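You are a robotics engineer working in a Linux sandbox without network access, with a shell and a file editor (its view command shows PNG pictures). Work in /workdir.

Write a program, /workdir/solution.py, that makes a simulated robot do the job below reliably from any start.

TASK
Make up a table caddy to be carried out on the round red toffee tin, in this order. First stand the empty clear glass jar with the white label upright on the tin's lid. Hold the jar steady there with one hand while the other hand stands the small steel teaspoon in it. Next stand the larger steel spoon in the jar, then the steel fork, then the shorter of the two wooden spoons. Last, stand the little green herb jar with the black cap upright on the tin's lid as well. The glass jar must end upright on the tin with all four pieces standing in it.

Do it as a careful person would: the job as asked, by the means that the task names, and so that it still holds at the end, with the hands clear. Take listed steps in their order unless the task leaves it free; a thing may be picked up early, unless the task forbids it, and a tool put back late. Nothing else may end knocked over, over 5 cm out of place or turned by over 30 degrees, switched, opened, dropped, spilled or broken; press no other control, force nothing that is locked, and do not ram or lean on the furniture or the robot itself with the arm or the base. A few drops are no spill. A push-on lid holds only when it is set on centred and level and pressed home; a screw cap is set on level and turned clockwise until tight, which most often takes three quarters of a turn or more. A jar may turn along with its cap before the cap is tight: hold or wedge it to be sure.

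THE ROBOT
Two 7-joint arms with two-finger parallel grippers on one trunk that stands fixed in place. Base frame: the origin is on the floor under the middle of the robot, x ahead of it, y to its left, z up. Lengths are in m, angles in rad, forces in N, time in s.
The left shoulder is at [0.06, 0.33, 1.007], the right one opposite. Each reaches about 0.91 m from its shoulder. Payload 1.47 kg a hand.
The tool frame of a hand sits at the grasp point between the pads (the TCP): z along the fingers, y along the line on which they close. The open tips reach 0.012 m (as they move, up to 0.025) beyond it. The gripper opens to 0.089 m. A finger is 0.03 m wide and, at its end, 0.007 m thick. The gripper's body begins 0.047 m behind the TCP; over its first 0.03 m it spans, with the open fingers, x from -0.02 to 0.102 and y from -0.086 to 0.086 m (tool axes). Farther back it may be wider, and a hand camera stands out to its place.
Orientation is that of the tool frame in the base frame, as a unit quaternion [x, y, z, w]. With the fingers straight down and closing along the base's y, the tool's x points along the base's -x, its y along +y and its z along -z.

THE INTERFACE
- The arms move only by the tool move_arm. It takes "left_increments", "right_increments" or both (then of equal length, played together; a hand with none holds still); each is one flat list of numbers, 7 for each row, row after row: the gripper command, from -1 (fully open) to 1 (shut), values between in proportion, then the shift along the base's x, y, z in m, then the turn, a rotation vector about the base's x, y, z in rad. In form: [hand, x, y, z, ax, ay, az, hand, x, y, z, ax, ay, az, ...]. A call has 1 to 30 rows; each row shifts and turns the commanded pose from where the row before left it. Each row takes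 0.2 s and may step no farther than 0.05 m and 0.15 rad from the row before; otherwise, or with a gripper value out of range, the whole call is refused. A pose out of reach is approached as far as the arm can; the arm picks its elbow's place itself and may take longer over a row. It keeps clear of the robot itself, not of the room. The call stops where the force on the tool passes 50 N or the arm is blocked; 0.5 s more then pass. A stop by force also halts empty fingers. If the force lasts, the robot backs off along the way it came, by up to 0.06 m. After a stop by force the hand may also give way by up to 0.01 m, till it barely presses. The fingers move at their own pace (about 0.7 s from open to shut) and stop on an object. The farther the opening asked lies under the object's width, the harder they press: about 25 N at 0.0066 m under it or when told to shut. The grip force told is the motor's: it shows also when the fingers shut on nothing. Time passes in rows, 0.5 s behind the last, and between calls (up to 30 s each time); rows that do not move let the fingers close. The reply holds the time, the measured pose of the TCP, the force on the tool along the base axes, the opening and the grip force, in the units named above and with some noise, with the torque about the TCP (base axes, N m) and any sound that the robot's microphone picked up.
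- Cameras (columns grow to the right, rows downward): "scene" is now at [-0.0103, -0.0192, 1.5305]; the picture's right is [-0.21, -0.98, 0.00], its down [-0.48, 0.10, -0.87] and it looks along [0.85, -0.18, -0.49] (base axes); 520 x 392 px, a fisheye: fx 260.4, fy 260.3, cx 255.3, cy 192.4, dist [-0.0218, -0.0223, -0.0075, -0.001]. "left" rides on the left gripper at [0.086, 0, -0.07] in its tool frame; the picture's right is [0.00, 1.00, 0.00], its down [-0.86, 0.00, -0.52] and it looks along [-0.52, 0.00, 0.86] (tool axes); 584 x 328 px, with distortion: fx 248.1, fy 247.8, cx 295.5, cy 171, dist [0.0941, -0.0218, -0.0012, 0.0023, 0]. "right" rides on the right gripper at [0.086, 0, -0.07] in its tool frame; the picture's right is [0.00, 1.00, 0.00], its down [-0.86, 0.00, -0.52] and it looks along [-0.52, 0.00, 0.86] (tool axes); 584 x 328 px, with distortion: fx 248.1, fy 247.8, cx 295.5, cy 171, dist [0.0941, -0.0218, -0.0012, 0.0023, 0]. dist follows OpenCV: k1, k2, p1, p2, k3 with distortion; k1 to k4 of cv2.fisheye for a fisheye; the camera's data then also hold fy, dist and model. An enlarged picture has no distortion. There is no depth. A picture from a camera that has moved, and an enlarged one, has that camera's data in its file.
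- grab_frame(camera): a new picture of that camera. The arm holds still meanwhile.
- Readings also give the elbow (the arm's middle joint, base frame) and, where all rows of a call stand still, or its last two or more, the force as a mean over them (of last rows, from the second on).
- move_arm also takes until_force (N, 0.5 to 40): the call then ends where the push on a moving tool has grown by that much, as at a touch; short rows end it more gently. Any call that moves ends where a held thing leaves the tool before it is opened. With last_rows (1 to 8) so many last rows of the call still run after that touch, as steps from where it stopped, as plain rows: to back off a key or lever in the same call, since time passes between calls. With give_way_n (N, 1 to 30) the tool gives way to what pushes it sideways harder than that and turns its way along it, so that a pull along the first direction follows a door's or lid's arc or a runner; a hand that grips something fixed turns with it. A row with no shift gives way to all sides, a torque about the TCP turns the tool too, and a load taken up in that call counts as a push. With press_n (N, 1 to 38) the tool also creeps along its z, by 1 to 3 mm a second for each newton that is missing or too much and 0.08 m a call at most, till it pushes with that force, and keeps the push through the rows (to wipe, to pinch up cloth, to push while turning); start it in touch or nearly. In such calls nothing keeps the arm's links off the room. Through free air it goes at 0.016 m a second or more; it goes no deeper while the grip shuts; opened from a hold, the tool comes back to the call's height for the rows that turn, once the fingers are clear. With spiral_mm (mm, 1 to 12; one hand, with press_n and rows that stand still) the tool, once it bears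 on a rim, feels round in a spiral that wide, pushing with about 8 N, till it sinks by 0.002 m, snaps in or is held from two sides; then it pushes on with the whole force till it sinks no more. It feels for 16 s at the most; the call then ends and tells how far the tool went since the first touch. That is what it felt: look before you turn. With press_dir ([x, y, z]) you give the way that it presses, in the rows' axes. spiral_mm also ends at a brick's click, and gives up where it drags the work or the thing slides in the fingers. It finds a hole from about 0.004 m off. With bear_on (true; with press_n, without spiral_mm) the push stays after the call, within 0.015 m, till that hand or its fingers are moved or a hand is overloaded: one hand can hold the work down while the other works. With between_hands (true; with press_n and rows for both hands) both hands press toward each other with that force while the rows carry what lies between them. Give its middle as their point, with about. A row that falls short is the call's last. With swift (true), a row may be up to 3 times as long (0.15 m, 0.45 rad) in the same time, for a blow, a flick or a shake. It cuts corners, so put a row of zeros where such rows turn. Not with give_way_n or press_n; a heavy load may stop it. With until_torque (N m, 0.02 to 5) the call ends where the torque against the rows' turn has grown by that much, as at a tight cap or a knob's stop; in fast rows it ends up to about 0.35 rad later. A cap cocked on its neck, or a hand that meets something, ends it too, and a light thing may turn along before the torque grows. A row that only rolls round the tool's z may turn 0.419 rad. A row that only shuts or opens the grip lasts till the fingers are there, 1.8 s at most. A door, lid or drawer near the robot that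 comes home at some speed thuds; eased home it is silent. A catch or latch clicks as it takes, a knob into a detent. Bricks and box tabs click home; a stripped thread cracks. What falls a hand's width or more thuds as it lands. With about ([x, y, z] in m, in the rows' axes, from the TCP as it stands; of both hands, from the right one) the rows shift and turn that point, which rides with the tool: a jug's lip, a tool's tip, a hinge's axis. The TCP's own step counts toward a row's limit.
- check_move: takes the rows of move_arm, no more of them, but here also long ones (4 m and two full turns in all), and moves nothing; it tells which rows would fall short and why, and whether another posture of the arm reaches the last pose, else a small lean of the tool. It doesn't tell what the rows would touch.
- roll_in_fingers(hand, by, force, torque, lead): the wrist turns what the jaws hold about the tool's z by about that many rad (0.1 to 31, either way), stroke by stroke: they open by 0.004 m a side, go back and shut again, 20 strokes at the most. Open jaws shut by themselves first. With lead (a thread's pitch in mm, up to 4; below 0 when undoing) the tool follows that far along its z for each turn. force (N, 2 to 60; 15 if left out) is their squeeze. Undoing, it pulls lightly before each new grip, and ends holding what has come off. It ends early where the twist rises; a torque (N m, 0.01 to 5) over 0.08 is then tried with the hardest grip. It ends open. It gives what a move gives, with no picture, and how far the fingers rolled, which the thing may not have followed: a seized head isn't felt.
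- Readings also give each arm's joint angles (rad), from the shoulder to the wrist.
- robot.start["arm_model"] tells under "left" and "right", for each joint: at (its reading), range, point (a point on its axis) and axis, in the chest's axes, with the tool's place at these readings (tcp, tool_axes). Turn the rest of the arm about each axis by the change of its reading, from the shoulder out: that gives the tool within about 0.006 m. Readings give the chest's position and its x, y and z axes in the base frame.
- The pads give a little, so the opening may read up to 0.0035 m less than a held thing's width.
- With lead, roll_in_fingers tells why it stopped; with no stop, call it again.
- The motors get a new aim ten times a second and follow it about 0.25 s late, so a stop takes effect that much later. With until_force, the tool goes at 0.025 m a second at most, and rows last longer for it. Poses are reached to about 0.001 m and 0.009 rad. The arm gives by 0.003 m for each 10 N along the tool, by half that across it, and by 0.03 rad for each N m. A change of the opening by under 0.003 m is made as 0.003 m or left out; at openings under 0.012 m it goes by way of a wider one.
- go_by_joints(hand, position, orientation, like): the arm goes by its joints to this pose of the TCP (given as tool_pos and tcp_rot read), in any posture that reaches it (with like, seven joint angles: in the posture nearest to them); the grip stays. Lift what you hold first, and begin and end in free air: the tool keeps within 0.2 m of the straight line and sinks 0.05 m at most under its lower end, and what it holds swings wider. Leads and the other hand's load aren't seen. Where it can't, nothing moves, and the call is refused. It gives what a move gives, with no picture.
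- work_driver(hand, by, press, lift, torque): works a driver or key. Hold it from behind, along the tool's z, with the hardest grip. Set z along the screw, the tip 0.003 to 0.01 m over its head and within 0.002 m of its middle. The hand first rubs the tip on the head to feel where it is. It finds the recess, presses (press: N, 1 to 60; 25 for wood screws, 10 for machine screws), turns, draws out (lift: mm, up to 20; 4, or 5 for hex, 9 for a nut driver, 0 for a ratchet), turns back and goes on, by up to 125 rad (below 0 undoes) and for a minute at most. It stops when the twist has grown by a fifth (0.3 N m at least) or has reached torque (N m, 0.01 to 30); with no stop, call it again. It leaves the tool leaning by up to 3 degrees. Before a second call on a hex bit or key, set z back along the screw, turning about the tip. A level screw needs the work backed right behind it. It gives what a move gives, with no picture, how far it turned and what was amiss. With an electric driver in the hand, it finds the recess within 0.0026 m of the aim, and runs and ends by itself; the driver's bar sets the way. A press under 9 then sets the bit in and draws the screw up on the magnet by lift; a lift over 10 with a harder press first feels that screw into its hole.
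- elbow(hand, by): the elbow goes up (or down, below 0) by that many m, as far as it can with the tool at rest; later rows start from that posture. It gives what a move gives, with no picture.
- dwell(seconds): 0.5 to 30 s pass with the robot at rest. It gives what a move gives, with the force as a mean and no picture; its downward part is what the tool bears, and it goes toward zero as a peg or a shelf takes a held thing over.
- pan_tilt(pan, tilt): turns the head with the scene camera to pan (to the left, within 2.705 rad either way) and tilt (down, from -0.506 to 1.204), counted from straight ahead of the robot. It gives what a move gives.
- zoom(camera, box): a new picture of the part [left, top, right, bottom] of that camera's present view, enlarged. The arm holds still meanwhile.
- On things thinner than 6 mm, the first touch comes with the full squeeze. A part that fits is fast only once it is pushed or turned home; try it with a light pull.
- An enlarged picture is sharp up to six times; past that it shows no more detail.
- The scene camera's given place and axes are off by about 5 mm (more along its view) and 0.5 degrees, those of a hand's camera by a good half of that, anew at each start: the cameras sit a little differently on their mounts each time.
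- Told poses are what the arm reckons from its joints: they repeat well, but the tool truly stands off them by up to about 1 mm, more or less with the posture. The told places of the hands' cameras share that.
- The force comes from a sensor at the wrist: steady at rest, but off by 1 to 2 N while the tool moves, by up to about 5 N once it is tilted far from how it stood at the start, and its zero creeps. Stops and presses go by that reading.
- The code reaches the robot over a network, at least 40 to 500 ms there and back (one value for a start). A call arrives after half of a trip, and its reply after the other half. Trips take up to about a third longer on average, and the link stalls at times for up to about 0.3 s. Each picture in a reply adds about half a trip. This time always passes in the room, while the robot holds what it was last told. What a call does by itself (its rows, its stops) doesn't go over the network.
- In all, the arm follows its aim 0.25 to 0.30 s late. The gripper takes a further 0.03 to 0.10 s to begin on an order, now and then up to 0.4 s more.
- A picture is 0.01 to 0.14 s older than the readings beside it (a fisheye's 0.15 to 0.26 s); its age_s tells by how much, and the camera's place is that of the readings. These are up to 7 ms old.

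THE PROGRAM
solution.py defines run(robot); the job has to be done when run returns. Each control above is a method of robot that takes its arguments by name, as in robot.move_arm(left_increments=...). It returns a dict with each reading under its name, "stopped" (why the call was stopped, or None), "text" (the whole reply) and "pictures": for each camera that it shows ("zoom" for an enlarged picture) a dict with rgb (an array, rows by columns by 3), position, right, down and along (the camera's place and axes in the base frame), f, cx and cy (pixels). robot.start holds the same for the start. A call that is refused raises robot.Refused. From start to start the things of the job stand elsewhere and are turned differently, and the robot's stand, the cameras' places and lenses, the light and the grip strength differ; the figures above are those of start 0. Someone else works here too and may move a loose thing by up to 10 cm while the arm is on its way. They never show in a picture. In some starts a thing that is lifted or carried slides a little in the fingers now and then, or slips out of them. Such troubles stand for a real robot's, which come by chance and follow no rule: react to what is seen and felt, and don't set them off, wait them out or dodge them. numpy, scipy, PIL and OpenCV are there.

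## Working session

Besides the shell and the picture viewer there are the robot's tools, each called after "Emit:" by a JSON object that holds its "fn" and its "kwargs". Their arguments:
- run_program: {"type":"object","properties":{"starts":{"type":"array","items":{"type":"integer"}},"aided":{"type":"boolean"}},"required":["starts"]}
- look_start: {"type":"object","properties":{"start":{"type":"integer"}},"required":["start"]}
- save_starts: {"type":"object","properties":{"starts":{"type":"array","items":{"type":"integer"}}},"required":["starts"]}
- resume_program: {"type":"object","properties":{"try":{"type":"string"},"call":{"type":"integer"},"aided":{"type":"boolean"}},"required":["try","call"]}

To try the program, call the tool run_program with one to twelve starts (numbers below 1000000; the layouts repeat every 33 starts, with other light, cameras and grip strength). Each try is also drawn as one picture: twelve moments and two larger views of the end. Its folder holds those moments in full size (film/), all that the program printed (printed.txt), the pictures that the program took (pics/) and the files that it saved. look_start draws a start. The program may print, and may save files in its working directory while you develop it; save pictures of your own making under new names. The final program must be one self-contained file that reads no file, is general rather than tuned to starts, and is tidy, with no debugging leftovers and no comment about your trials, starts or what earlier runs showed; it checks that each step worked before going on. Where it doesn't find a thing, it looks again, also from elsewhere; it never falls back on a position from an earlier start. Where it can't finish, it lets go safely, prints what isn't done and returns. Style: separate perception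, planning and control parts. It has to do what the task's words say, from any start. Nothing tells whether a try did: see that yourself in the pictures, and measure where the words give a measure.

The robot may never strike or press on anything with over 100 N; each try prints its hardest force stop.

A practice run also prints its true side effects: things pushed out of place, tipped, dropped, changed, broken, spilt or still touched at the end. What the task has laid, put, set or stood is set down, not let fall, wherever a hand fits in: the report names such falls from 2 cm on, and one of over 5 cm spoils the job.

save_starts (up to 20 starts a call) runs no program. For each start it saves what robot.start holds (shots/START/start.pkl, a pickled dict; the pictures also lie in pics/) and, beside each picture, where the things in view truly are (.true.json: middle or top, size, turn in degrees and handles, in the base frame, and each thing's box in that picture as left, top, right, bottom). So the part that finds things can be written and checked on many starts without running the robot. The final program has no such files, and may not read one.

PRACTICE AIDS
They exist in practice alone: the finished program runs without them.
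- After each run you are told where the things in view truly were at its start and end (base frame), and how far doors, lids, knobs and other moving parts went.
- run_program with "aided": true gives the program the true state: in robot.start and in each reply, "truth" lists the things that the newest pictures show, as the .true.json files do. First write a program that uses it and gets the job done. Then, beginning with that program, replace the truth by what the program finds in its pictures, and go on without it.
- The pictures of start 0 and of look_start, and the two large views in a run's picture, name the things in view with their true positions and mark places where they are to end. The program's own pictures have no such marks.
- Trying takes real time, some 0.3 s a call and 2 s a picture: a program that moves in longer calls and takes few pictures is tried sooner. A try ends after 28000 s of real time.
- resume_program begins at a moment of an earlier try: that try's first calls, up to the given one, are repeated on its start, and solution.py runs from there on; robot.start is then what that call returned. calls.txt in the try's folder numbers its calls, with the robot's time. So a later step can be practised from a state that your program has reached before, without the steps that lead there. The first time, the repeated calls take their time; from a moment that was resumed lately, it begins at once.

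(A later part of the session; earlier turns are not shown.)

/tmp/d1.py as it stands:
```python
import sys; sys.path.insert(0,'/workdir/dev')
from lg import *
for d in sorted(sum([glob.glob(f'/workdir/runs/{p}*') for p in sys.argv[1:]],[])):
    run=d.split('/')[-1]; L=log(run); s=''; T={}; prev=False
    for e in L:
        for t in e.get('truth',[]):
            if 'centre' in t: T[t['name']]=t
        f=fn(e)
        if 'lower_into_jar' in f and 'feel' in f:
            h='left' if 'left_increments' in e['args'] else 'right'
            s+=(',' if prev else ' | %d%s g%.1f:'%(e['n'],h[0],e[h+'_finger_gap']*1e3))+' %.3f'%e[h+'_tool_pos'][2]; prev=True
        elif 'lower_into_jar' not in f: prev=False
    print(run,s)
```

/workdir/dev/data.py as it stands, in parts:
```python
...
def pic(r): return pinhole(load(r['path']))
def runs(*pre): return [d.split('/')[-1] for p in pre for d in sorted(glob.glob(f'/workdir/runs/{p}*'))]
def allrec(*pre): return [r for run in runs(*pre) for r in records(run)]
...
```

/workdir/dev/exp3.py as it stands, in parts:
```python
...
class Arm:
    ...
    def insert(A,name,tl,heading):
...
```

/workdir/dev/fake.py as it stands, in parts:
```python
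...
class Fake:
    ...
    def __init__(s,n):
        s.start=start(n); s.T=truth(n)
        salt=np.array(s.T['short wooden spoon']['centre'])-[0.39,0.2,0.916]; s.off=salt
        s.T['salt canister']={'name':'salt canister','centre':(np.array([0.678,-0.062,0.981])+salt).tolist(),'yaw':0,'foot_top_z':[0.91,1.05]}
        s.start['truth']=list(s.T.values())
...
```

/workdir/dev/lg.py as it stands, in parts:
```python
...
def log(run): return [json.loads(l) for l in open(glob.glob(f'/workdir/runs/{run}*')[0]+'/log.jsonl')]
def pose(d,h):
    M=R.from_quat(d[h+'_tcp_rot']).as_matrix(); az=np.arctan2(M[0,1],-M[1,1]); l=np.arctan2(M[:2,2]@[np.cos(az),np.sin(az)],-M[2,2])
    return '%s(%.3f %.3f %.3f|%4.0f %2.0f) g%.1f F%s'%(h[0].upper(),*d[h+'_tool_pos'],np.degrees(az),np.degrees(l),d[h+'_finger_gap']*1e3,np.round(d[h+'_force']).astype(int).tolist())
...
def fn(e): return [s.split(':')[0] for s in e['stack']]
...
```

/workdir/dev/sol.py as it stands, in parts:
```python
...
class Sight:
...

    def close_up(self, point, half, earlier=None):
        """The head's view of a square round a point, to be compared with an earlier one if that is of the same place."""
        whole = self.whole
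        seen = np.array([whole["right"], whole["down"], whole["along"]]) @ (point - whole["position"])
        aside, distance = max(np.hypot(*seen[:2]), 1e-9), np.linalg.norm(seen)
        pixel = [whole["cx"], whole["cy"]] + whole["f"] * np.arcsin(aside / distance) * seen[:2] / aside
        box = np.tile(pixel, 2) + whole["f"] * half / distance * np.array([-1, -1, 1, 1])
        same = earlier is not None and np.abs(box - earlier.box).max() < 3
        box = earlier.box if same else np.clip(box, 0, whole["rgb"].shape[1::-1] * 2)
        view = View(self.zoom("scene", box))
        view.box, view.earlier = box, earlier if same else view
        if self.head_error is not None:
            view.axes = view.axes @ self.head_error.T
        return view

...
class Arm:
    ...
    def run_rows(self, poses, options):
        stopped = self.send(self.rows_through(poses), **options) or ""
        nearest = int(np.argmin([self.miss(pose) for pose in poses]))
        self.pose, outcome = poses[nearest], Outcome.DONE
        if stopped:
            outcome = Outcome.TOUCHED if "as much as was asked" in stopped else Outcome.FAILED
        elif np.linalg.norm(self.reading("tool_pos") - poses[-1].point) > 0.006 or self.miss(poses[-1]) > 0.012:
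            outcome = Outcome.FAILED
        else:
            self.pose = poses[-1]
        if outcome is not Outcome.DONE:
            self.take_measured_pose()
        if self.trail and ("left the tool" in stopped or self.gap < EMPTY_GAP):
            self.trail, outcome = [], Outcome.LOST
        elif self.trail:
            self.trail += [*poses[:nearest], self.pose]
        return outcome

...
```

Emit:
{"fn": "run_program", "kwargs": {"starts": [191,174,176,187,180,169,196,182,189,166], "aided": true}}

```text
start 191: the program ran to its end; ended at 435 s after 178 calls; force stops 0; side effects: none; picture: runs/023_start191/film.png
truly, at the start (base frame, m): glass jar middle [0.71, -0.165, 0.967], turned 177.0 degrees; tin of toffees middle [0.48, -0.03, 0.949], turned -90.0 degrees; teaspoon middle [0.586, -0.191, 0.917], turned 148.0 degrees; glass jar top [0.71, -0.165, 0.914], turned 177.0 degrees; spoon middle [0.455, 0.19, 0.919], turned -90.0 degrees; fork middle [0.52, 0.2, 0.921], turned -90.0 degrees; short wooden spoon middle [0.39, 0.2, 0.916], turned 0.0 degrees; spice jar middle [0.466, -0.158, 0.959], turned -95.0 degrees; blender plug middle [0.612, 0.107, 0.927], turned -58.0 degrees; tomato middle [0.757, 0.19, 1.12], turned 61.0 degrees; scouring sponge middle [0.58, 0.36, 0.924]; salt lid middle [0.678, -0.062, 1.048], turned -142.0 degrees; tomato middle [0.654, 0.324, 0.954], turned 110.0 degrees; lime middle [0.696, 0.262, 0.96], turned -89.0 degrees; apricot middle [0.643, 0.366, 0.949], turned -90.0 degrees; courgette middle [0.731, 0.182, 0.95], turned -90.0 degrees
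truly, at the end (base frame, m): glass jar middle [0.51, 0.001, 1.045], turned 179.0 degrees; tin of toffees middle [0.48, -0.03, 0.949], turned -90.0 degrees; teaspoon middle [0.516, -0.004, 1.053], turned -128.0 degrees; glass jar top [0.51, 0.001, 0.992], turned 179.0 degrees; spoon middle [0.51, -0.013, 1.074], turned 129.0 degrees; fork middle [0.528, -0.009, 1.08], turned 121.0 degrees; short wooden spoon middle [0.515, -0.015, 1.105], turned 41.0 degrees; spice jar middle [0.459, -0.074, 1.037], turned -104.0 degrees; front left ring knob middle [0.364, -0.402, 0.812], turned to 0.0 degrees (shut 0.0, open 180.0); scouring sponge middle [0.58, 0.36, 0.924]; front right ring knob middle [0.364, -0.474, 0.812], turned to 0.0 degrees (shut 0.0, open 180.0); rear left ring knob middle [0.364, -0.546, 0.812], turned to 0.0 degrees (shut 0.0, open 180.0); apricot middle [0.643, 0.366, 0.949], turned -90.0 degrees; tomato middle [0.654, 0.324, 0.954], turned 110.0 degrees; tomato middle [0.67, 0.408, 0.955], turned 160.0 degrees; rear right ring knob middle [0.364, -0.618, 0.812], turned to 0.0 degrees (shut 0.0, open 180.0)
truly, parts that move: hood fan button slides from 0 (shut) to 2 (open) mm: -0 at the start, -0 to -0 on the way, -0 at the end; hood light button slides from 0 (shut) to 2 (open) mm: -0 at the start, -0 to -0 on the way, -0 at the end; front left ring knob turns from 0 (shut) to 180 (open) degrees: 0 at the start, 0 to 0 on the way, 0 at the end; front right ring knob turns from 0 (shut) to 180 (open) degrees: 0 at the start, 0 to 0 on the way, 0 at the end; rear left ring knob turns from 0 (shut) to 180 (open) degrees: 0 at the start, 0 to 0 on the way, 0 at the end; rear right ring knob turns from 0 (shut) to 180 (open) degrees: 0 at the start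, 0 to 0 on the way, 0 at the end; blender button slides from 0 (shut) to 2 (open) mm: -0 at the start, -0 to -0 on the way, -0 at the end; utensil drawer slides from 0 (shut) to 370 (open) mm: 0 at the start, 0 to 0 on the way, 0 at the end
The caddy is made up.

start 174: the program ran to its end; ended at 646 s after 269 calls; force stops 0; side effects: none; picture: runs/023_start174/film.png
truly, at the start (base frame, m): glass jar middle [0.643, -0.187, 0.967], turned 103.0 degrees; tin of toffees middle [0.471, -0.049, 0.949], turned -91.0 degrees; teaspoon middle [0.48, -0.18, 0.917], turned 0.0 degrees; glass jar top [0.643, -0.187, 0.914], turned 103.0 degrees; spoon middle [0.405, 0.19, 0.919], turned -90.0 degrees; fork middle [0.47, 0.2, 0.921], turned -90.0 degrees; short wooden spoon middle [0.34, 0.2, 0.916], turned 0.0 degrees; spice jar middle [0.349, -0.203, 0.959], turned 148.0 degrees; salt lid middle [0.628, -0.062, 1.048], turned -142.0 degrees; blender plug middle [0.562, 0.107, 0.927], turned -58.0 degrees; tomato middle [0.707, 0.19, 1.12], turned 61.0 degrees; salt canister middle [0.628, -0.062, 0.981], turned -142.0 degrees; tomato middle [0.71, 0.251, 1.122], turned 9.0 degrees; slotted wooden block middle [0.696, 0.055, 1.008], turned -90.0 degrees; courgette middle [0.681, 0.182, 0.95], turned -90.0 degrees; lime middle [0.646, 0.262, 0.96], turned -89.0 degrees
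truly, at the end (base frame, m): glass jar middle [0.49, -0.035, 1.045], turned 102.0 degrees; tin of toffees middle [0.471, -0.049, 0.949], turned -91.0 degrees; teaspoon middle [0.5, -0.034, 1.053], turned -85.0 degrees; glass jar top [0.49, -0.035, 0.992], turned 102.0 degrees; spoon middle [0.502, -0.056, 1.079], turned 145.0 degrees; fork middle [0.491, -0.049, 1.077], turned 114.0 degrees; short wooden spoon middle [0.504, -0.056, 1.106], turned 22.0 degrees; spice jar middle [0.451, -0.099, 1.037], turned 140.0 degrees; scouring sponge middle [0.53, 0.36, 0.924]; apricot middle [0.593, 0.366, 0.949], turned -90.0 degrees; front left ring knob middle [0.314, -0.402, 0.812], turned to 0.0 degrees (shut 0.0, open 180.0); front right ring knob middle [0.314, -0.474, 0.812], turned to 0.0 degrees (shut 0.0, open 180.0); tomato middle [0.62, 0.407, 0.955], turned 160.0 degrees; tomato middle [0.604, 0.324, 0.954], turned 110.0 degrees; rear left ring knob middle [0.314, -0.546, 0.812], turned to 0.0 degrees (shut 0.0, open 180.0); rear right ring knob middle [0.314, -0.618, 0.812], turned to 0.0 degrees (shut 0.0, open 180.0)
truly, parts that move: front left ring knob turns from 0 (shut) to 180 (open) degrees: 0 at the start, 0 to 0 on the way, 0 at the end; front right ring knob turns from 0 (shut) to 180 (open) degrees: 0 at the start, 0 to 0 on the way, 0 at the end; rear left ring knob turns from 0 (shut) to 180 (open) degrees: 0 at the start, 0 to 0 on the way, 0 at the end; rear right ring knob turns from 0 (shut) to 180 (open) degrees: 0 at the start, 0 to 0 on the way, 0 at the end; blender button slides from 0 (shut) to 2 (open) mm: -0 at the start, -0 to -0 on the way, -0 at the end; utensil drawer slides from 0 (shut) to 370 (open) mm: 0 at the start, 0 to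 0 on the way, 0 at the end
Setback: the right hand lost its load.
Setback: the right hand lost its load.
Setback: the glass jar has moved.
The caddy is made up.

start 176: the program ran to its end; ended at 429 s after 180 calls; force stops 0; side effects: none; picture: runs/023_start176/film.png
truly, at the start (base frame, m): glass jar middle [0.694, -0.234, 0.967], turned 119.0 degrees; tin of toffees middle [0.507, -0.106, 0.949], turned -179.0 degrees; teaspoon middle [0.53, -0.23, 0.917], turned 0.0 degrees; glass jar top [0.694, -0.234, 0.914], turned 119.0 degrees; spoon middle [0.455, 0.14, 0.919], turned -90.0 degrees; fork middle [0.52, 0.15, 0.921], turned -90.0 degrees; short wooden spoon middle [0.39, 0.15, 0.916], turned 0.0 degrees; spice jar middle [0.383, -0.249, 0.959], turned 101.0 degrees; blender plug middle [0.612, 0.057, 0.927], turned -58.0 degrees; salt lid middle [0.678, -0.112, 1.048], turned -142.0 degrees; tomato middle [0.76, 0.201, 1.122], turned 9.0 degrees; salt canister middle [0.678, -0.112, 0.981], turned -142.0 degrees; lime middle [0.696, 0.212, 0.96], turned -89.0 degrees; courgette middle [0.731, 0.132, 0.95], turned -90.0 degrees; slotted wooden block middle [0.746, 0.005, 1.008], turned -90.0 degrees; tomato middle [0.654, 0.274, 0.954], turned 110.0 degrees
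truly, at the end (base frame, m): glass jar middle [0.53, -0.085, 1.045], turned 106.0 degrees; tin of toffees middle [0.507, -0.106, 0.949], turned -179.0 degrees; teaspoon middle [0.539, -0.098, 1.054], turned -134.0 degrees; glass jar top [0.53, -0.085, 0.992], turned 106.0 degrees; spoon middle [0.54, -0.106, 1.078], turned 152.0 degrees; fork middle [0.532, -0.099, 1.077], turned 112.0 degrees; short wooden spoon middle [0.546, -0.106, 1.107], turned 20.0 degrees; spice jar middle [0.483, -0.157, 1.037], turned 97.0 degrees; front left ring knob middle [0.364, -0.452, 0.812], turned to 0.0 degrees (shut 0.0, open 180.0); scouring sponge middle [0.58, 0.31, 0.924]; front right ring knob middle [0.364, -0.524, 0.812], turned to 0.0 degrees (shut 0.0, open 180.0); rear left ring knob middle [0.364, -0.596, 0.812], turned to 0.0 degrees (shut 0.0, open 180.0); apricot middle [0.643, 0.316, 0.949], turned -90.0 degrees; tomato middle [0.67, 0.357, 0.955], turned 160.0 degrees; tomato middle [0.654, 0.274, 0.954], turned 110.0 degrees; rear right ring knob middle [0.364, -0.668, 0.812], turned to 0.0 degrees (shut 0.0, open 180.0)
truly, parts that move: cutlery drawer slides from 0 (shut) to 370 (open) mm: 0 at the start, 0 to 0 on the way, 0 at the end; front left ring knob turns from 0 (shut) to 180 (open) degrees: 0 at the start, 0 to 0 on the way, 0 at the end; front right ring knob turns from 0 (shut) to 180 (open) degrees: 0 at the start, 0 to 0 on the way, 0 at the end; rear left ring knob turns from 0 (shut) to 180 (open) degrees: 0 at the start, 0 to 0 on the way, 0 at the end; rear right ring knob turns from 0 (shut) to 180 (open) degrees: 0 at the start, 0 to 0 on the way, 0 at the end; blender button slides from 0 (shut) to 2 (open) mm: -0 at the start, -0 to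 -0 on the way, -0 at the end; utensil drawer slides from 0 (shut) to 370 (open) mm: 0 at the start, 0 to 0 on the way, 0 at the end
The caddy is made up.

start 187: the program ran to its end; ended at 394 s after 171 calls; force stops 0; side effects: none; picture: runs/023_start187/film.png
truly, at the start (base frame, m): glass jar middle [0.734, -0.186, 0.967], turned -98.0 degrees; tin of toffees middle [0.48, -0.03, 0.949], turned -90.0 degrees; teaspoon middle [0.564, -0.164, 0.917], turned 172.0 degrees; glass jar top [0.734, -0.186, 0.914], turned -98.0 degrees; spoon middle [0.455, 0.19, 0.919], turned -90.0 degrees; fork middle [0.543, 0.185, 0.921], turned -90.0 degrees; short wooden spoon middle [0.39, 0.2, 0.916], turned 0.0 degrees; spice jar middle [0.373, -0.192, 0.959], turned -106.0 degrees; rear right ring knob middle [0.364, -0.618, 0.812], turned to 0.0 degrees (shut 0.0, open 180.0); oven heat knob middle [0.364, -0.69, 0.812], turned to 0.0 degrees (shut 0.0, open 220.0); rear left ring knob middle [0.364, -0.546, 0.812], turned to 0.0 degrees (shut 0.0, open 180.0); oven lamp knob middle [0.364, -0.762, 0.812], turned to 0.0 degrees (shut 0.0, open 60.0); front right ring knob middle [0.364, -0.474, 0.812], turned to 0.0 degrees (shut 0.0, open 180.0)
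truly, at the end (base frame, m): glass jar middle [0.502, 0.007, 1.045], turned -94.0 degrees; tin of toffees middle [0.48, -0.03, 0.949], turned -90.0 degrees; teaspoon middle [0.517, 0.002, 1.055], turned -116.0 degrees; glass jar top [0.502, 0.007, 0.992], turned -94.0 degrees; spoon middle [0.511, -0.014, 1.077], turned 157.0 degrees; fork middle [0.487, -0.009, 1.08], turned 96.0 degrees; short wooden spoon middle [0.514, -0.009, 1.112], turned 25.0 degrees; spice jar middle [0.457, -0.08, 1.037], turned -111.0 degrees; front left ring knob middle [0.364, -0.402, 0.812], turned to 0.0 degrees (shut 0.0, open 180.0); front right ring knob middle [0.364, -0.474, 0.812], turned to 0.0 degrees (shut 0.0, open 180.0); scouring sponge middle [0.58, 0.36, 0.924]; rear left ring knob middle [0.364, -0.546, 0.812], turned to 0.0 degrees (shut 0.0, open 180.0); apricot middle [0.643, 0.366, 0.949], turned -90.0 degrees; tomato middle [0.654, 0.324, 0.954], turned 110.0 degrees; rear right ring knob middle [0.364, -0.618, 0.812], turned to 0.0 degrees (shut 0.0, open 180.0); tomato middle [0.67, 0.407, 0.955], turned 160.0 degrees
truly, parts that move: rear right ring knob turns from 0 (shut) to 180 (open) degrees: 0 at the start, 0 to 0 on the way, 0 at the end; oven heat knob turns from 0 (shut) to 220 (open) degrees: 0 at the start, 0 to 0 on the way, 0 at the end; rear left ring knob turns from 0 (shut) to 180 (open) degrees: 0 at the start, 0 to 0 on the way, 0 at the end; oven lamp knob turns from 0 (shut) to 60 (open) degrees: 0 at the start, 0 to 0 on the way, 0 at the end; front right ring knob turns from 0 (shut) to 180 (open) degrees: 0 at the start, 0 to 0 on the way, 0 at the end; front left ring knob turns from 0 (shut) to 180 (open) degrees: 0 at the start,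 0 to 0 on the way, 0 at the end; blender button slides from 0 (shut) to 2 (open) mm: -0 at the start, -0 to -0 on the way, -0 at the end; utensil drawer slides from 0 (shut) to 370 (open) mm: 0 at the start, 0 to 0 on the way, 0 at the end
Setback: the right hand lost its load.
The caddy is made up.

start 180: the program ran to its end; ended at 376 s after 157 calls; force stops 0; side effects: none; picture: runs/023_start180/film.png
truly, at the start (base frame, m): glass jar middle [0.7, -0.17, 0.967], turned -170.0 degrees; tin of toffees middle [0.48, -0.03, 0.949], turned -90.0 degrees; teaspoon middle [0.565, -0.199, 0.917], turned -157.0 degrees; glass jar top [0.7, -0.17, 0.914], turned -170.0 degrees; spoon middle [0.457, 0.174, 0.919], turned 99.0 degrees; fork middle [0.52, 0.2, 0.921], turned -90.0 degrees; short wooden spoon middle [0.39, 0.2, 0.916], turned 0.0 degrees; spice jar middle [0.441, -0.208, 0.959], turned -98.0 degrees; blender plug middle [0.612, 0.107, 0.927], turned -58.0 degrees; salt lid middle [0.678, -0.062, 1.048], turned -142.0 degrees; scouring sponge middle [0.58, 0.36, 0.924]; salt canister middle [0.678, -0.062, 0.981], turned -142.0 degrees; tomato middle [0.654, 0.324, 0.954], turned 110.0 degrees; lime middle [0.696, 0.262, 0.96], turned -89.0 degrees; courgette middle [0.731, 0.182, 0.95], turned -90.0 degrees; apricot middle [0.643, 0.366, 0.949], turned -90.0 degrees
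truly, at the end (base frame, m): glass jar middle [0.493, -0.005, 1.045], turned -167.0 degrees; tin of toffees middle [0.48, -0.03, 0.949], turned -90.0 degrees; teaspoon middle [0.511, -0.004, 1.053], turned -98.0 degrees; glass jar top [0.493, -0.005, 0.992], turned -167.0 degrees; spoon middle [0.507, -0.025, 1.079], turned 135.0 degrees; fork middle [0.493, -0.019, 1.077], turned 111.0 degrees; short wooden spoon middle [0.505, -0.028, 1.106], turned 66.0 degrees; spice jar middle [0.459, -0.074, 1.037], turned -100.0 degrees; front left ring knob middle [0.364, -0.402, 0.812], turned to 0.0 degrees (shut 0.0, open 180.0); scouring sponge middle [0.58, 0.36, 0.924]; front right ring knob middle [0.364, -0.474, 0.812], turned to 0.0 degrees (shut 0.0, open 180.0); rear left ring knob middle [0.364, -0.546, 0.812], turned to 0.0 degrees (shut 0.0, open 180.0); apricot middle [0.643, 0.366, 0.949], turned -90.0 degrees; tomato middle [0.654, 0.324, 0.954], turned 110.0 degrees; tomato middle [0.67, 0.407, 0.955], turned 160.0 degrees; rear right ring knob middle [0.364, -0.618, 0.812], turned to 0.0 degrees (shut 0.0, open 180.0)
truly, parts that move: cutlery drawer slides from 0 (shut) to 370 (open) mm: 0 at the start, 0 to 0 on the way, 0 at the end; front left ring knob turns from 0 (shut) to 180 (open) degrees: 0 at the start, 0 to 0 on the way, 0 at the end; front right ring knob turns from 0 (shut) to 180 (open) degrees: 0 at the start, 0 to 0 on the way, 0 at the end; rear left ring knob turns from 0 (shut) to 180 (open) degrees: 0 at the start, 0 to 0 on the way, 0 at the end; rear right ring knob turns from 0 (shut) to 180 (open) degrees: 0 at the start, 0 to 0 on the way, 0 at the end; blender button slides from 0 (shut) to 2 (open) mm: -0 at the start, -0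 to -0 on the way, -0 at the end; utensil drawer slides from 0 (shut) to 370 (open) mm: 0 at the start, 0 to 0 on the way, 0 at the end
Setback: the right hand lost its load.
The caddy is made up.

start 169: the program ran to its end; ended at 487 s after 188 calls; force stops 0; side effects: none; picture: runs/023_start169/film.png
truly, at the start (base frame, m): glass jar middle [0.695, -0.184, 0.967], turned 111.0 degrees; tin of toffees middle [0.48, -0.03, 0.949], turned -90.0 degrees; teaspoon middle [0.54, -0.185, 0.917], turned -24.0 degrees; glass jar top [0.695, -0.184, 0.914], turned 111.0 degrees; spoon middle [0.455, 0.19, 0.919], turned -90.0 degrees; fork middle [0.52, 0.2, 0.921], turned -90.0 degrees; short wooden spoon middle [0.39, 0.2, 0.916], turned 0.0 degrees; spice jar middle [0.42, -0.173, 0.959], turned -99.0 degrees; salt lid middle [0.678, -0.062, 1.048], turned -142.0 degrees
truly, at the end (base frame, m): glass jar middle [0.499, -0.011, 1.045], turned 114.0 degrees; tin of toffees middle [0.48, -0.03, 0.949], turned -90.0 degrees; teaspoon middle [0.508, -0.006, 1.053], turned -44.0 degrees; glass jar top [0.499, -0.011, 0.992], turned 114.0 degrees; spoon middle [0.515, -0.03, 1.078], turned 178.0 degrees; fork middle [0.501, -0.026, 1.077], turned 112.0 degrees; short wooden spoon middle [0.515, -0.032, 1.106], turned 9.0 degrees; spice jar middle [0.463, -0.075, 1.037], turned -100.0 degrees; front left ring knob middle [0.364, -0.402, 0.812], turned to 0.0 degrees (shut 0.0, open 180.0); scouring sponge middle [0.58, 0.36, 0.924]; front right ring knob middle [0.364, -0.474, 0.812], turned to 0.0 degrees (shut 0.0, open 180.0); rear left ring knob middle [0.364, -0.546, 0.812], turned to 0.0 degrees (shut 0.0, open 180.0);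 apricot middle [0.643, 0.366, 0.949], turned -90.0 degrees; tomato middle [0.654, 0.324, 0.954], turned 110.0 degrees; tomato middle [0.67, 0.407, 0.955], turned 160.0 degrees; rear right ring knob middle [0.364, -0.618, 0.812], turned to 0.0 degrees (shut 0.0, open 180.0)
truly, parts that move: hood fan button slides from 0 (shut) to 2 (open) mm: -0 at the start, -0 to -0 on the way, -0 at the end; cutlery drawer slides from 0 (shut) to 370 (open) mm: 0 at the start, 0 to 0 on the way, 0 at the end; front left ring knob turns from 0 (shut) to 180 (open) degrees: 0 at the start, 0 to 0 on the way, 0 at the end; front right ring knob turns from 0 (shut) to 180 (open) degrees: 0 at the start, 0 to 0 on the way, 0 at the end; rear left ring knob turns from 0 (shut) to 180 (open) degrees: 0 at the start, 0 to 0 on the way, 0 at the end; rear right ring knob turns from 0 (shut) to 180 (open) degrees: 0 at the start, 0 to 0 on the way, 0 at the end; blender button slides from 0 (shut) to 2 (open) mm: -0 at the start, -0 to -0 on the way, -0 at the end; utensil drawer slides from 0 (shut) to 370 (open) mm: 0 at the start, 0 to 0 on the way, 0 at the end
Setback: the glass jar has moved.
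The caddy is made up.

start 196: the program ran to its end; ended at 408 s after 160 calls; force stops 0; side effects: none; picture: runs/023_start196/film.png
truly, at the start (base frame, m): glass jar middle [0.734, -0.186, 0.967], turned -98.0 degrees; tin of toffees middle [0.48, -0.03, 0.949], turned -90.0 degrees; teaspoon middle [0.582, -0.198, 0.917], turned -171.0 degrees; spoon middle [0.455, 0.19, 0.919], turned -90.0 degrees; fork middle [0.52, 0.2, 0.921], turned -90.0 degrees; short wooden spoon middle [0.39, 0.2, 0.916], turned 0.0 degrees; spice jar middle [0.45, -0.158, 0.959], turned 176.0 degrees; salt lid middle [0.678, -0.062, 1.048], turned -142.0 degrees; blender plug middle [0.612, 0.107, 0.927], turned -58.0 degrees; salt canister middle [0.678, -0.062, 0.981], turned -142.0 degrees
truly, at the end (base frame, m): glass jar middle [0.501, -0.022, 1.045], turned -98.0 degrees; tin of toffees middle [0.48, -0.03, 0.949], turned -90.0 degrees; teaspoon middle [0.511, -0.033, 1.056], turned -141.0 degrees; glass jar top [0.501, -0.022, 0.992], turned -98.0 degrees; spoon middle [0.514, -0.039, 1.077], turned 133.0 degrees; fork middle [0.499, -0.032, 1.079], turned 110.0 degrees; short wooden spoon middle [0.518, -0.041, 1.105], turned 27.0 degrees; spice jar middle [0.437, -0.068, 1.037], turned 164.0 degrees; front left ring knob middle [0.364, -0.402, 0.812], turned to 0.0 degrees (shut 0.0, open 180.0); scouring sponge middle [0.58, 0.36, 0.924]; front right ring knob middle [0.364, -0.474, 0.812], turned to 0.0 degrees (shut 0.0, open 180.0); rear left ring knob middle [0.364, -0.546, 0.812], turned to 0.0 degrees (shut 0.0, open 180.0); apricot middle [0.643, 0.366, 0.949], turned -90.0 degrees; tomato middle [0.654, 0.324, 0.954],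 turned 110.0 degrees; tomato middle [0.67, 0.407, 0.955], turned 160.0 degrees; rear right ring knob middle [0.364, -0.618, 0.812], turned to 0.0 degrees (shut 0.0, open 180.0)
truly, parts that move: cutlery drawer slides from 0 (shut) to 370 (open) mm: 0 at the start, 0 to 0 on the way, 0 at the end; front left ring knob turns from 0 (shut) to 180 (open) degrees: 0 at the start, 0 to 0 on the way, 0 at the end; front right ring knob turns from 0 (shut) to 180 (open) degrees: 0 at the start, 0 to 0 on the way, 0 at the end; rear left ring knob turns from 0 (shut) to 180 (open) degrees: 0 at the start, 0 to 0 on the way, 0 at the end; rear right ring knob turns from 0 (shut) to 180 (open) degrees: 0 at the start, 0 to 0 on the way, 0 at the end; blender button slides from 0 (shut) to 2 (open) mm: -0 at the start, -0 to -0 on the way, -0 at the end; utensil drawer slides from 0 (shut) to 370 (open) mm: 0 at the start, 0 to 0 on the way, 0 at the end
The caddy is made up.

start 182: the program ran to its end; ended at 414 s after 175 calls; force stops 0; side effects: none; picture: runs/023_start182/film.png
truly, at the start (base frame, m): glass jar middle [0.617, -0.131, 0.967], turned 74.0 degrees; tin of toffees middle [0.43, 0.02, 0.949], turned -90.0 degrees; teaspoon middle [0.48, -0.13, 0.917], turned 0.0 degrees; glass jar top [0.617, -0.131, 0.914], turned 74.0 degrees; spoon middle [0.405, 0.24, 0.919], turned -90.0 degrees; fork middle [0.47, 0.25, 0.921], turned -90.0 degrees; short wooden spoon middle [0.34, 0.25, 0.916], turned 0.0 degrees; spice jar middle [0.353, -0.123, 0.959], turned 49.0 degrees; salt lid middle [0.628, -0.012, 1.048], turned -142.0 degrees; blender plug middle [0.562, 0.157, 0.927], turned -58.0 degrees; salt canister middle [0.628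, -0.012, 0.981], turned -142.0 degrees; flat grater middle [0.76, -0.096, 1.061], turned -114.0 degrees; lime middle [0.646, 0.312, 0.96], turned -89.0 degrees; tomato middle [0.604, 0.374, 0.954], turned 110.0 degrees; icing sugar tub middle [0.695, 0.003, 0.974], turned -120.0 degrees; courgette middle [0.681, 0.232, 0.95], turned -90.0 degrees
truly, at the end (base frame, m): glass jar middle [0.448, 0.054, 1.045], turned 94.0 degrees; tin of toffees middle [0.43, 0.02, 0.949], turned -90.0 degrees; teaspoon middle [0.459, 0.054, 1.053], turned -87.0 degrees; glass jar top [0.448, 0.054, 0.992], turned 94.0 degrees; spoon middle [0.462, 0.034, 1.077], turned 176.0 degrees; fork middle [0.452, 0.04, 1.077], turned 115.0 degrees; short wooden spoon middle [0.468, 0.035, 1.104], turned -3.0 degrees; spice jar middle [0.409, -0.024, 1.037], turned 49.0 degrees; scouring sponge middle [0.53, 0.41, 0.924]; apricot middle [0.593, 0.416, 0.949], turned -90.0 degrees; front right ring knob middle [0.314, -0.424, 0.812], turned to 0.0 degrees (shut 0.0, open 180.0); tomato middle [0.604, 0.374, 0.954], turned 110.0 degrees; front left ring knob middle [0.314, -0.352, 0.812], turned to 0.0 degrees (shut 0.0, open 180.0); rear left ring knob middle [0.314, -0.496, 0.812], turned to 0.0 degrees (shut 0.0, open 180.0); tomato middle [0.62, 0.457, 0.955], turned 160.0 degrees; rear right ring knob middle [0.314, -0.568, 0.812], turned to 0.0 degrees (shut 0.0, open 180.0)
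truly, parts that move: front right ring knob turns from 0 (shut) to 180 (open) degrees: 0 at the start, 0 to 0 on the way, 0 at the end; front left ring knob turns from 0 (shut) to 180 (open) degrees: 0 at the start, 0 to 0 on the way, 0 at the end; rear left ring knob turns from 0 (shut) to 180 (open) degrees: 0 at the start, 0 to 0 on the way, 0 at the end; rear right ring knob turns from 0 (shut) to 180 (open) degrees: 0 at the start, 0 to 0 on the way, 0 at the end; blender button slides from 0 (shut) to 2 (open) mm: -0 at the start, -0 to -0 on the way, -0 at the end; utensil drawer slides from 0 (shut) to 370 (open) mm: 0 at the start, 0 to 0 on the way, 0 at the end
The caddy is made up.

start 189: the program ran to its end; ended at 437 s after 201 calls; force stops 0; side effects: none; picture: runs/023_start189/film.png
truly, at the start (base frame, m): glass jar middle [0.69, -0.183, 0.967], turned 30.0 degrees; tin of toffees middle [0.48, -0.03, 0.949], turned -90.0 degrees; teaspoon middle [0.547, -0.178, 0.917], turned -174.0 degrees; glass jar top [0.69, -0.183, 0.914], turned 30.0 degrees; spoon middle [0.455, 0.19, 0.919], turned -90.0 degrees; fork middle [0.52, 0.2, 0.921], turned -90.0 degrees; short wooden spoon middle [0.39, 0.2, 0.916], turned 0.0 degrees; spice jar middle [0.382, -0.173, 0.959], turned 151.0 degrees; salt lid middle [0.678, -0.062, 1.048], turned -142.0 degrees; blender plug middle [0.612, 0.107, 0.927], turned -58.0 degrees
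truly, at the end (base frame, m): glass jar middle [0.499, 0.01, 1.045], turned 22.0 degrees; tin of toffees middle [0.48, -0.03, 0.949], turned -90.0 degrees; teaspoon middle [0.505, -0.003, 1.054], turned -137.0 degrees; glass jar top [0.499, 0.01, 0.992], turned 22.0 degrees; spoon middle [0.509, -0.011, 1.08], turned 132.0 degrees; fork middle [0.502, -0.002, 1.078], turned 119.0 degrees; short wooden spoon middle [0.513, -0.008, 1.108], turned 32.0 degrees; spice jar middle [0.459, -0.081, 1.037], turned 151.0 degrees; front left ring knob middle [0.364, -0.402, 0.812], turned to 0.0 degrees (shut 0.0, open 180.0); scouring sponge middle [0.58, 0.36, 0.924]; front right ring knob middle [0.364, -0.474, 0.812], turned to 0.0 degrees (shut 0.0, open 180.0); rear left ring knob middle [0.364, -0.546, 0.812], turned to 0.0 degrees (shut 0.0, open 180.0); apricot middle [0.643, 0.366, 0.949], turned -90.0 degrees; tomato middle [0.654, 0.324, 0.954], turned 110.0 degrees; tomato middle [0.67, 0.407, 0.955], turned 160.0 degrees; rear right ring knob middle [0.364, -0.618, 0.812], turned to 0.0 degrees (shut 0.0, open 180.0)
truly, parts that move: cutlery drawer slides from 0 (shut) to 370 (open) mm: 0 at the start, 0 to 0 on the way, 0 at the end; front left ring knob turns from 0 (shut) to 180 (open) degrees: 0 at the start, 0 to 0 on the way, 0 at the end; front right ring knob turns from 0 (shut) to 180 (open) degrees: 0 at the start, 0 to 0 on the way, 0 at the end; rear left ring knob turns from 0 (shut) to 180 (open) degrees: 0 at the start, 0 to 0 on the way, 0 at the end; rear right ring knob turns from 0 (shut) to 180 (open) degrees: 0 at the start, 0 to 0 on the way, 0 at the end; blender button slides from 0 (shut) to 2 (open) mm: -0 at the start, -0 to -0 on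 the way, -0 at the end; utensil drawer slides from 0 (shut) to 370 (open) mm: 0 at the start, 0 to 0 on the way, 0 at the end
Setback: the left hand lost its load.
Setback: the fingers did not close on the short wooden spoon's handle.
The caddy is made up.

start 166: the program ran to its end; ended at 419 s after 174 calls; force stops 0; side effects: none; picture: runs/023_start166/film.png
truly, at the start (base frame, m): glass jar middle [0.734, -0.186, 0.967], turned -98.0 degrees; tin of toffees middle [0.476, -0.051, 0.949], turned -3.0 degrees; teaspoon middle [0.531, -0.191, 0.917], turned 0.0 degrees; glass jar top [0.734, -0.186, 0.914], turned -98.0 degrees; spoon middle [0.464, 0.25, 0.919], turned 93.0 degrees; fork middle [0.52, 0.2, 0.921], turned -90.0 degrees; short wooden spoon middle [0.39, 0.2, 0.916], turned 0.0 degrees; spice jar middle [0.4, -0.19, 0.959], turned -90.0 degrees; blender plug middle [0.612, 0.107, 0.927], turned -58.0 degrees; salt lid middle [0.678, -0.062, 1.048], turned -142.0 degrees; salt canister middle [0.678, -0.062, 0.981], turned -142.0 degrees; tomato middle [0.76, 0.252, 1.122], turned 9.0 degrees; lime middle [0.696, 0.262, 0.96], turned -89.0 degrees; tomato middle [0.654, 0.324, 0.954], turned 110.0 degrees; scouring sponge middle [0.58, 0.36, 0.924]; courgette middle [0.731, 0.182, 0.95], turned -90.0 degrees
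truly, at the end (base frame, m): glass jar middle [0.497, -0.038, 1.045], turned -97.0 degrees; tin of toffees middle [0.476, -0.051, 0.949], turned -3.0 degrees; teaspoon middle [0.504, -0.047, 1.054], turned -136.0 degrees; glass jar top [0.497, -0.038, 0.992], turned -97.0 degrees; spoon middle [0.506, -0.06, 1.078], turned 119.0 degrees; fork middle [0.496, -0.051, 1.077], turned 110.0 degrees; short wooden spoon middle [0.511, -0.058, 1.106], turned 30.0 degrees; spice jar middle [0.446, -0.097, 1.037], turned -86.0 degrees; front left ring knob middle [0.364, -0.402, 0.812], turned to 0.0 degrees (shut 0.0, open 180.0); scouring sponge middle [0.58, 0.36, 0.924]; front right ring knob middle [0.364, -0.474, 0.812], turned to 0.0 degrees (shut 0.0, open 180.0); rear left ring knob middle [0.364, -0.546, 0.812], turned to 0.0 degrees (shut 0.0, open 180.0); apricot middle [0.643, 0.366, 0.949], turned -90.0 degrees; tomato middle [0.654, 0.324, 0.954], turned 110.0 degrees; tomato middle [0.67, 0.408, 0.955], turned 160.0 degrees; rear right ring knob middle [0.364, -0.618, 0.812], turned to 0.0 degrees (shut 0.0, open 180.0)
truly, parts that move: cutlery drawer slides from 0 (shut) to 370 (open) mm: 0 at the start, 0 to 0 on the way, 0 at the end; front left ring knob turns from 0 (shut) to 180 (open) degrees: 0 at the start, 0 to 0 on the way, 0 at the end; front right ring knob turns from 0 (shut) to 180 (open) degrees: 0 at the start, 0 to 0 on the way, 0 at the end; rear left ring knob turns from 0 (shut) to 180 (open) degrees: 0 at the start, 0 to 0 on the way, 0 at the end; rear right ring knob turns from 0 (shut) to 180 (open) degrees: 0 at the start, 0 to 0 on the way, 0 at the end; oven heat knob turns from 0 (shut) to 220 (open) degrees: 0 at the start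, 0 to 0 on the way, 0 at the end; blender button slides from 0 (shut) to 2 (open) mm: -0 at the start, -0 to -0 on the way, -0 at the end; utensil drawer slides from 0 (shut) to 370 (open) mm: 0 at the start, 0 to 0 on the way, 0 at the end
The caddy is made up.
```

View /workdir/runs/023_start174/film.png

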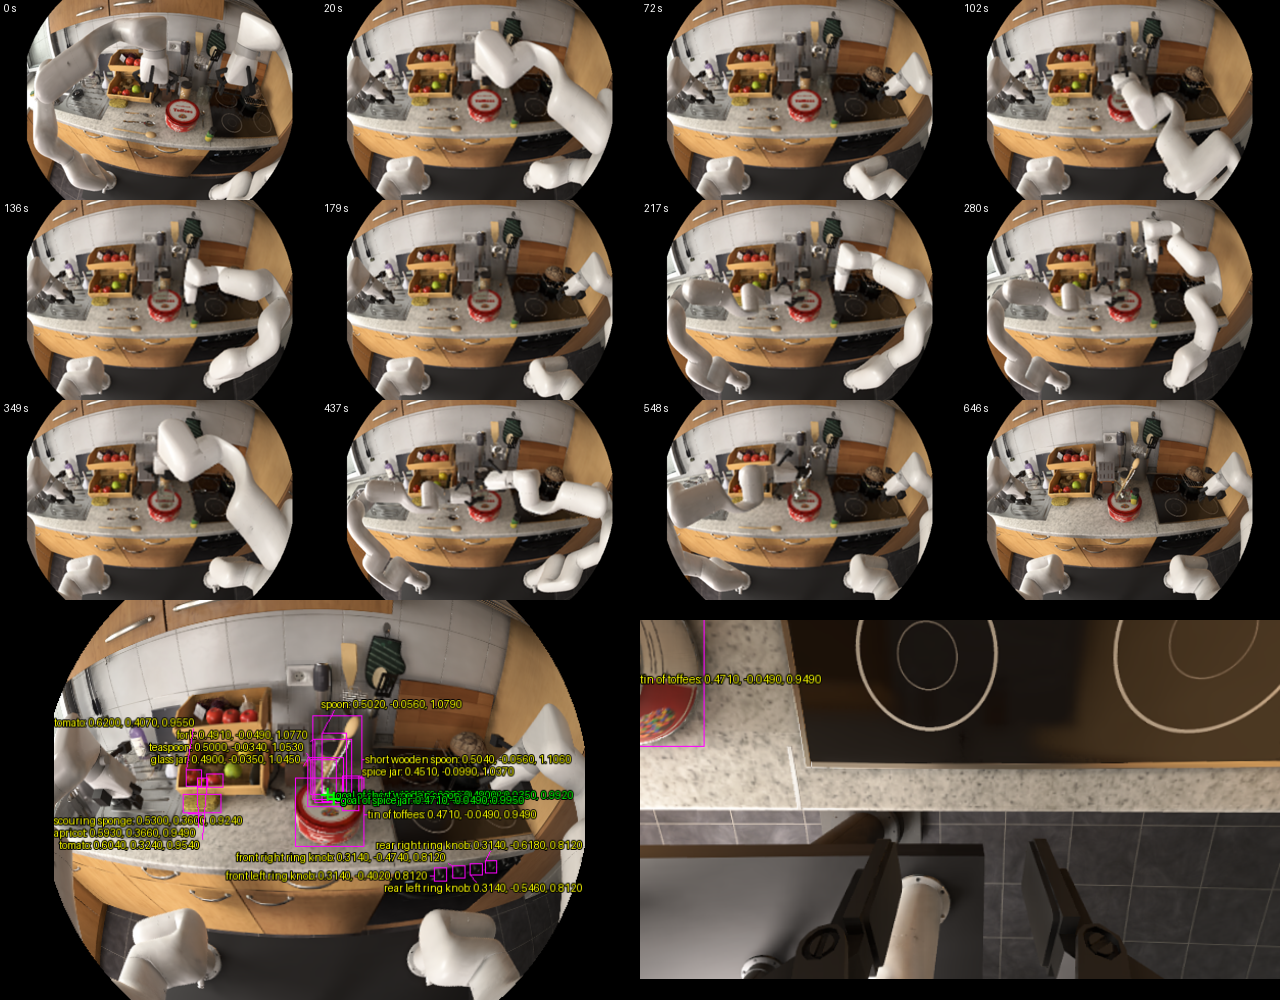

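```bash
cd /workdir/dev; cp -r ../src /tmp/src_023; python3 /tmp/d1.py 023; python3 /tmp/s3.py 023; cat /tmp/s2.py | head -40; python3 /tmp/s2.py 023 | tail -30
```

```text
023_start166  | 82r g8.8: 1.111 | 106l g11.1: 1.124 | 128l g10.1: 1.144 | 150l g9.2: 1.164
023_start169  | 96r g7.9: 1.115 | 120l g11.2: 1.134 | 142l g10.0: 1.126 | 164l g9.2: 1.170
023_start174  | 175r g9.2: 1.110 | 199l g11.2: 1.125 | 221l g9.9: 1.173, 1.153 | 245l g9.2: 1.164
023_start176  | 85r g9.2: 1.110 | 111l g11.2: 1.122 | 133l g10.4: 1.121 | 155l g9.2: 1.164
023_start180  | 64r g0.0: 1.110 | 87l g10.4: 1.122 | 109l g10.4: 1.178, 1.129 | 133l g9.2: 1.175
023_start182  | 83r g8.7: 1.112 | 107l g11.5: 1.131 | 129l g10.1: 1.119 | 151l g9.2: 1.166
023_start187  | 66r g8.7: 1.111 | 91l g11.5: 1.133 | 113l g10.4: 1.125 | 135l g9.2: 1.157
023_start189  | 65r g8.8: 1.112 | 106l g11.2: 1.125 | 128l g10.5: 1.176, 1.126 | 176l g9.2: 1.160
023_start191  | 81r g9.0: 1.109 | 106l g11.2: 1.125 | 128l g10.2: 1.207, 1.205, 1.131 | 154l g9.3: 1.164
023_start196  | 65r g9.2: 1.110 | 90l g11.2: 1.127 | 112l g9.9: 1.175, 1.150 | 136l g9.2: 1.164
023_166 51 teas yaw0 at [ 7. -1.]  -90 -0 z0.947>0.947 plan [85.  0.] got [83.  1.] 0 F [-3.  0.  3.] 4.0 11
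023_174 50 teas yaw0 at [ 5. -4.]  -90  0 z0.947>0.946 plan [148.  -2.] got [147.  -2.] 1 F [-3. -0.  3.] 4.0 19
023_176 52 teas yaw0 at [ 6. -6.]  -89 -9 z0.946>0.945 plan [148.   1.] got [146.   2.] 2 F [-3.  0.  5.] 4.0 19
023_182 51 teas yaw0 at [ 7. -2.]  -90  0 z0.947>0.947 plan [85.  1.] got [83.  1.] 0 F [-2.  0.  4.] 4.0 11
023_191 51 teas yaw148 at [-10.  -3.]   60 -0 z0.945>0.945 plan [-35.  19.] got [-32.  17.] 0 F [ 2. -2.  4.] 4.0 6
import sys; sys.path.insert(0,'/workdir/dev')
from lg import *
import os
NM=['teaspoon','spoon','fork','short wooden spoon']; n=0; moved=0; checks=0
for d in sorted(glob.glob('/workdir/runs/01[0-9]*')):
    rn=os.path.basename(d)
    try: L=log(rn)
    except Exception: continue
    for i,e in enumerate(L):
        F=fn(e)
        if 'take' in F and 'pick_up_piece' in F and e['call']=='move_arm' and 'set_opening' in F: n+=1
        if e.get('stopped') and 'left the tool' in e['stopped'] and ('stand_piece' in F or 'put_back' in F):
            h='left' if 'left_increments' in e['args'] else 'right'
            before={t['name']:t for x in L[:i] for t in x.get('truth',[]) if 'centre' in t}; after={}
            for x in L[i+1:i+14]:
                if 'scan' in fn(x) or 'survey' in fn(x): after.update({t['name']:t for t in x.get('truth',[]) if 'centre' in t})
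            tin=np.array(before['tin of toffees']['centre']); ch=[(k[:3],(np.array(after[k]['centre'])-tin*[1,1,0]).round(2).tolist()) for k in NM if k in after and k in before and np.linalg.norm(np.array(after[k]['centre'])-before[k]['centre'])>0.02]
            P=np.array(e[h+'_tool_pos'])-tin*[1,1,0]
            print(rn[:3]+rn[9:],e['n'],[f for f in F if f not in('f','call','send','run_rows','move','go')][0][:9],h[0],P.round(2).tolist(),pose(e,h).split('|')[1].split(')')[0],'->',ch)
print(n,'pinches')
01011 48 measure_h r [0.08, -0.15, 1.12] -180 -0 -> [('tea', [0.19, -0.25, 0.92])]
01019 67 pick_up_p r [0.06, -0.17, 1.02] -178 -0 -> []
0123 98 pick_up_p r [0.11, -0.18, 0.99] -179  0 -> []
01511 190 pick_up_p l [0.01, 0.3, 1.04]   89  0 -> []
01511 228 measure_h l [-0.01, 0.11, 1.27]  -98 78 -> [('for', [-0.25, -0.07, 0.0])]
01519 73 pick_up_p r [0.03, -0.17, 1.03]  179  8 -> []
01619 75 pick_up_p r [0.03, -0.17, 1.02]  178  8 -> []
01619 134 pick_up_p r [0.03, -0.17, 0.99] -168  0 -> [('tea', [0.08, -0.19, 0.92])]
01672 75 stand_pie r [-0.01, -0.04, 1.24]   64 69 -> [('tea', [0.02, -0.04, 1.0])]
017104 124 pick_up_p r [0.07, -0.16, 1.01]  179 -0 -> []
017104 175 pick_up_p l [-0.01, 0.29, 1.02]   91  0 -> []
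018113 75 pick_up_p r [0.08, -0.15, 0.98]  178 -0 -> []
018113 147 fetch_tea r [0.02, -0.14, 1.09]   77 28 -> [('tea', [-0.0, -0.21, 0.92])]
018113 227 lower_int r [0.04, 0.04, 1.23]   62 81 -> [('tea', [0.02, 0.02, 1.05])]
019113 79 lower_int r [0.02, 0.03, 1.24]   62 75 -> [('tea', [0.16, 0.08, 0.92])]
019113 128 pick_up_p l [-0.03, 0.24, 1.02]  -86 -0 -> []
019124 75 pick_up_p r [0.08, -0.15, 1.01]  180  0 -> []
019124 106 fetch_tea r [0.02, -0.18, 1.03]  142 -0 -> [('tea', [0.1, -0.2, 0.92])]
019124 138 pick_up_p r [0.05, -0.17, 0.98]  142 -0 -> []
019126 116 stand_pie l [-0.01, 0.09, 1.26]  -60 70 -> [('spo', [0.12, 0.02, 0.92])]
142 pinches
```

```bash
cd /workdir/dev; cat > /tmp/mv.py <<'E'
"""all true moves of things between pictures while not in the fingers, and stops"""
import sys; sys.path.insert(0,'/workdir/dev')
from lg import *
NM=['teaspoon','spoon','fork','short wooden spoon','glass jar','spice jar','tin of toffees','salt canister']
for d in sorted(sum([glob.glob(f'/workdir/runs/{p}*') for p in sys.argv[1:]],[])):
    run=d.split('/')[-1]; L=log(run); T={}; print(run)
    for e in L:
        F=[f for f in fn(e) if f not in('f','call','send','run_rows','move','go','zoom','close_up')]
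        if e.get('stopped') and 'as much as' not in e['stopped']: print('  ',e['n'],F[0],'STOP',e['stopped'][:70],pose(e,'left' if 'left_increments' in e['args'] else 'right'))
        if not e['pics']: continue
        for t in e.get('truth',[]):
            if 'centre' in t and t['name'] in NM:
                o=T.get(t['name']); T[t['name']]=t
                if o and np.linalg.norm(np.subtract(o['centre'],t['centre']))>0.012 and not(t['foot_top_z'][0]>0.93 and t['name'] in NM[:4]):
                    print('  ',e['n'],F[:2],t['name'],np.round(o['centre'],3).tolist(),'->',np.round(t['centre'],3).tolist(),round(t['yaw']))
E
python3 /tmp/mv.py 023_start174 023_start169 023_start189 023_start187 023_start180 | cut -c1-190
```

```text
023_start169
   32 ['check_tin', 'stand_jar'] glass jar [0.695, -0.184, 0.967] -> [0.493, -0.006, 1.084] 114
   38 ['scan', 'survey'] glass jar [0.493, -0.006, 1.084] -> [0.494, -0.005, 1.045] 114
   50 ['look_at_lid', 'steady_glass'] glass jar [0.494, -0.005, 1.045] -> [0.467, -0.019, 1.045] 114
   65 ['check_tin', 'stand_jar'] glass jar [0.467, -0.019, 1.045] -> [0.494, -0.006, 1.085] 114
   71 ['scan', 'survey'] glass jar [0.494, -0.006, 1.085] -> [0.494, -0.006, 1.045] 114
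   179 ['check_tin', 'stand_jar'] spice jar [0.42, -0.173, 0.959] -> [0.463, -0.075, 1.077] -100
   186 ['scan', 'survey'] spice jar [0.463, -0.075, 1.077] -> [0.463, -0.075, 1.037] -100
023_start174
   32 ['check_tin', 'stand_jar'] glass jar [0.643, -0.187, 0.967] -> [0.485, -0.022, 1.086] 104
   38 ['scan', 'survey'] glass jar [0.485, -0.023, 1.086] -> [0.484, -0.022, 1.045] 104
   53 ['scan', 'survey'] teaspoon [0.48, -0.18, 0.917] -> [0.627, -0.182, 0.917] 1
   80 bring_to_mouth STOP stopped in row 1 (right hand): the held thing left the tool; the comma R(0.496 -0.230 1.032|  79  2) g0.0 F[0, 0, 0]
   87 ['scan', 'survey'] teaspoon [0.488, -0.28, 1.007] -> [0.611, -0.278, 0.921] -98
   110 pick_up_piece STOP stopped in row 3 (right hand): the held thing left the tool; the comma R(0.617 -0.234 0.978|  82 -11) g0.0 F[0, 0, 0]
   129 ['look_at_lid', 'steady_glass'] glass jar [0.484, -0.023, 1.045] -> [0.451, -0.05, 1.045] 105
   144 ['check_tin', 'stand_jar'] glass jar [0.451, -0.05, 1.045] -> [0.485, -0.022, 1.084] 102
   150 ['scan', 'survey'] glass jar [0.485, -0.022, 1.085] -> [0.484, -0.023, 1.045] 101
   249 ['scan', 'survey'] glass jar [0.485, -0.022, 1.045] -> [0.49, -0.035, 1.045] 102
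   260 ['check_tin', 'stand_jar'] spice jar [0.349, -0.203, 0.959] -> [0.451, -0.1, 1.077] 141
   267 ['scan', 'survey'] spice jar [0.451, -0.1, 1.077] -> [0.451, -0.099, 1.037] 140
023_start180
   32 ['check_tin', 'stand_jar'] glass jar [0.7, -0.17, 0.967] -> [0.494, -0.005, 1.085] -167
   38 ['scan', 'survey'] glass jar [0.494, -0.005, 1.085] -> [0.493, -0.005, 1.045] -168
   148 ['check_tin', 'stand_jar'] spice jar [0.441, -0.208, 0.959] -> [0.459, -0.074, 1.077] -100
   155 ['scan', 'survey'] spice jar [0.459, -0.074, 1.077] -> [0.459, -0.074, 1.037] -100
023_start187
   34 ['check_tin', 'stand_jar'] glass jar [0.734, -0.186, 0.967] -> [0.492, -0.004, 1.085] -95
   41 ['scan', 'survey'] glass jar [0.492, -0.005, 1.085] -> [0.493, -0.004, 1.045] -94
   96 ['scan', 'survey'] glass jar [0.494, -0.005, 1.045] -> [0.503, 0.003, 1.045] -94
   148 stand_jar STOP stopped in row 6 (right hand): the held thing left the tool; the comma R(0.371 -0.200 1.075|  80 72) g4.5 F[0, 1, -1]
   162 ['check_tin', 'stand_jar'] spice jar [0.379, -0.191, 0.959] -> [0.458, -0.08, 1.076] -110
   169 ['scan', 'survey'] spice jar [0.458, -0.081, 1.076] -> [0.457, -0.08, 1.037] -111
023_start189
   33 ['check_tin', 'stand_jar'] glass jar [0.69, -0.183, 0.967] -> [0.493, -0.004, 1.081] 24
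   39 ['scan', 'survey'] glass jar [0.493, -0.004, 1.081] -> [0.492, -0.004, 1.045] 24
   86 pick_up_piece STOP stopped in row 5 (left hand): the held thing left the tool; the comman L(0.454 0.230 1.007|  90 -0) g0.0 F[0, 0, 0]
   150 ['scan', 'survey'] short wooden spoon [0.39, 0.2, 0.916] -> [0.462, 0.202, 0.916] 11
   192 ['check_tin', 'stand_jar'] spice jar [0.382, -0.173, 0.959] -> [0.458, -0.081, 1.075] 151
   199 ['scan', 'survey'] spice jar [0.458, -0.081, 1.075] -> [0.459, -0.081, 1.037] 151
```

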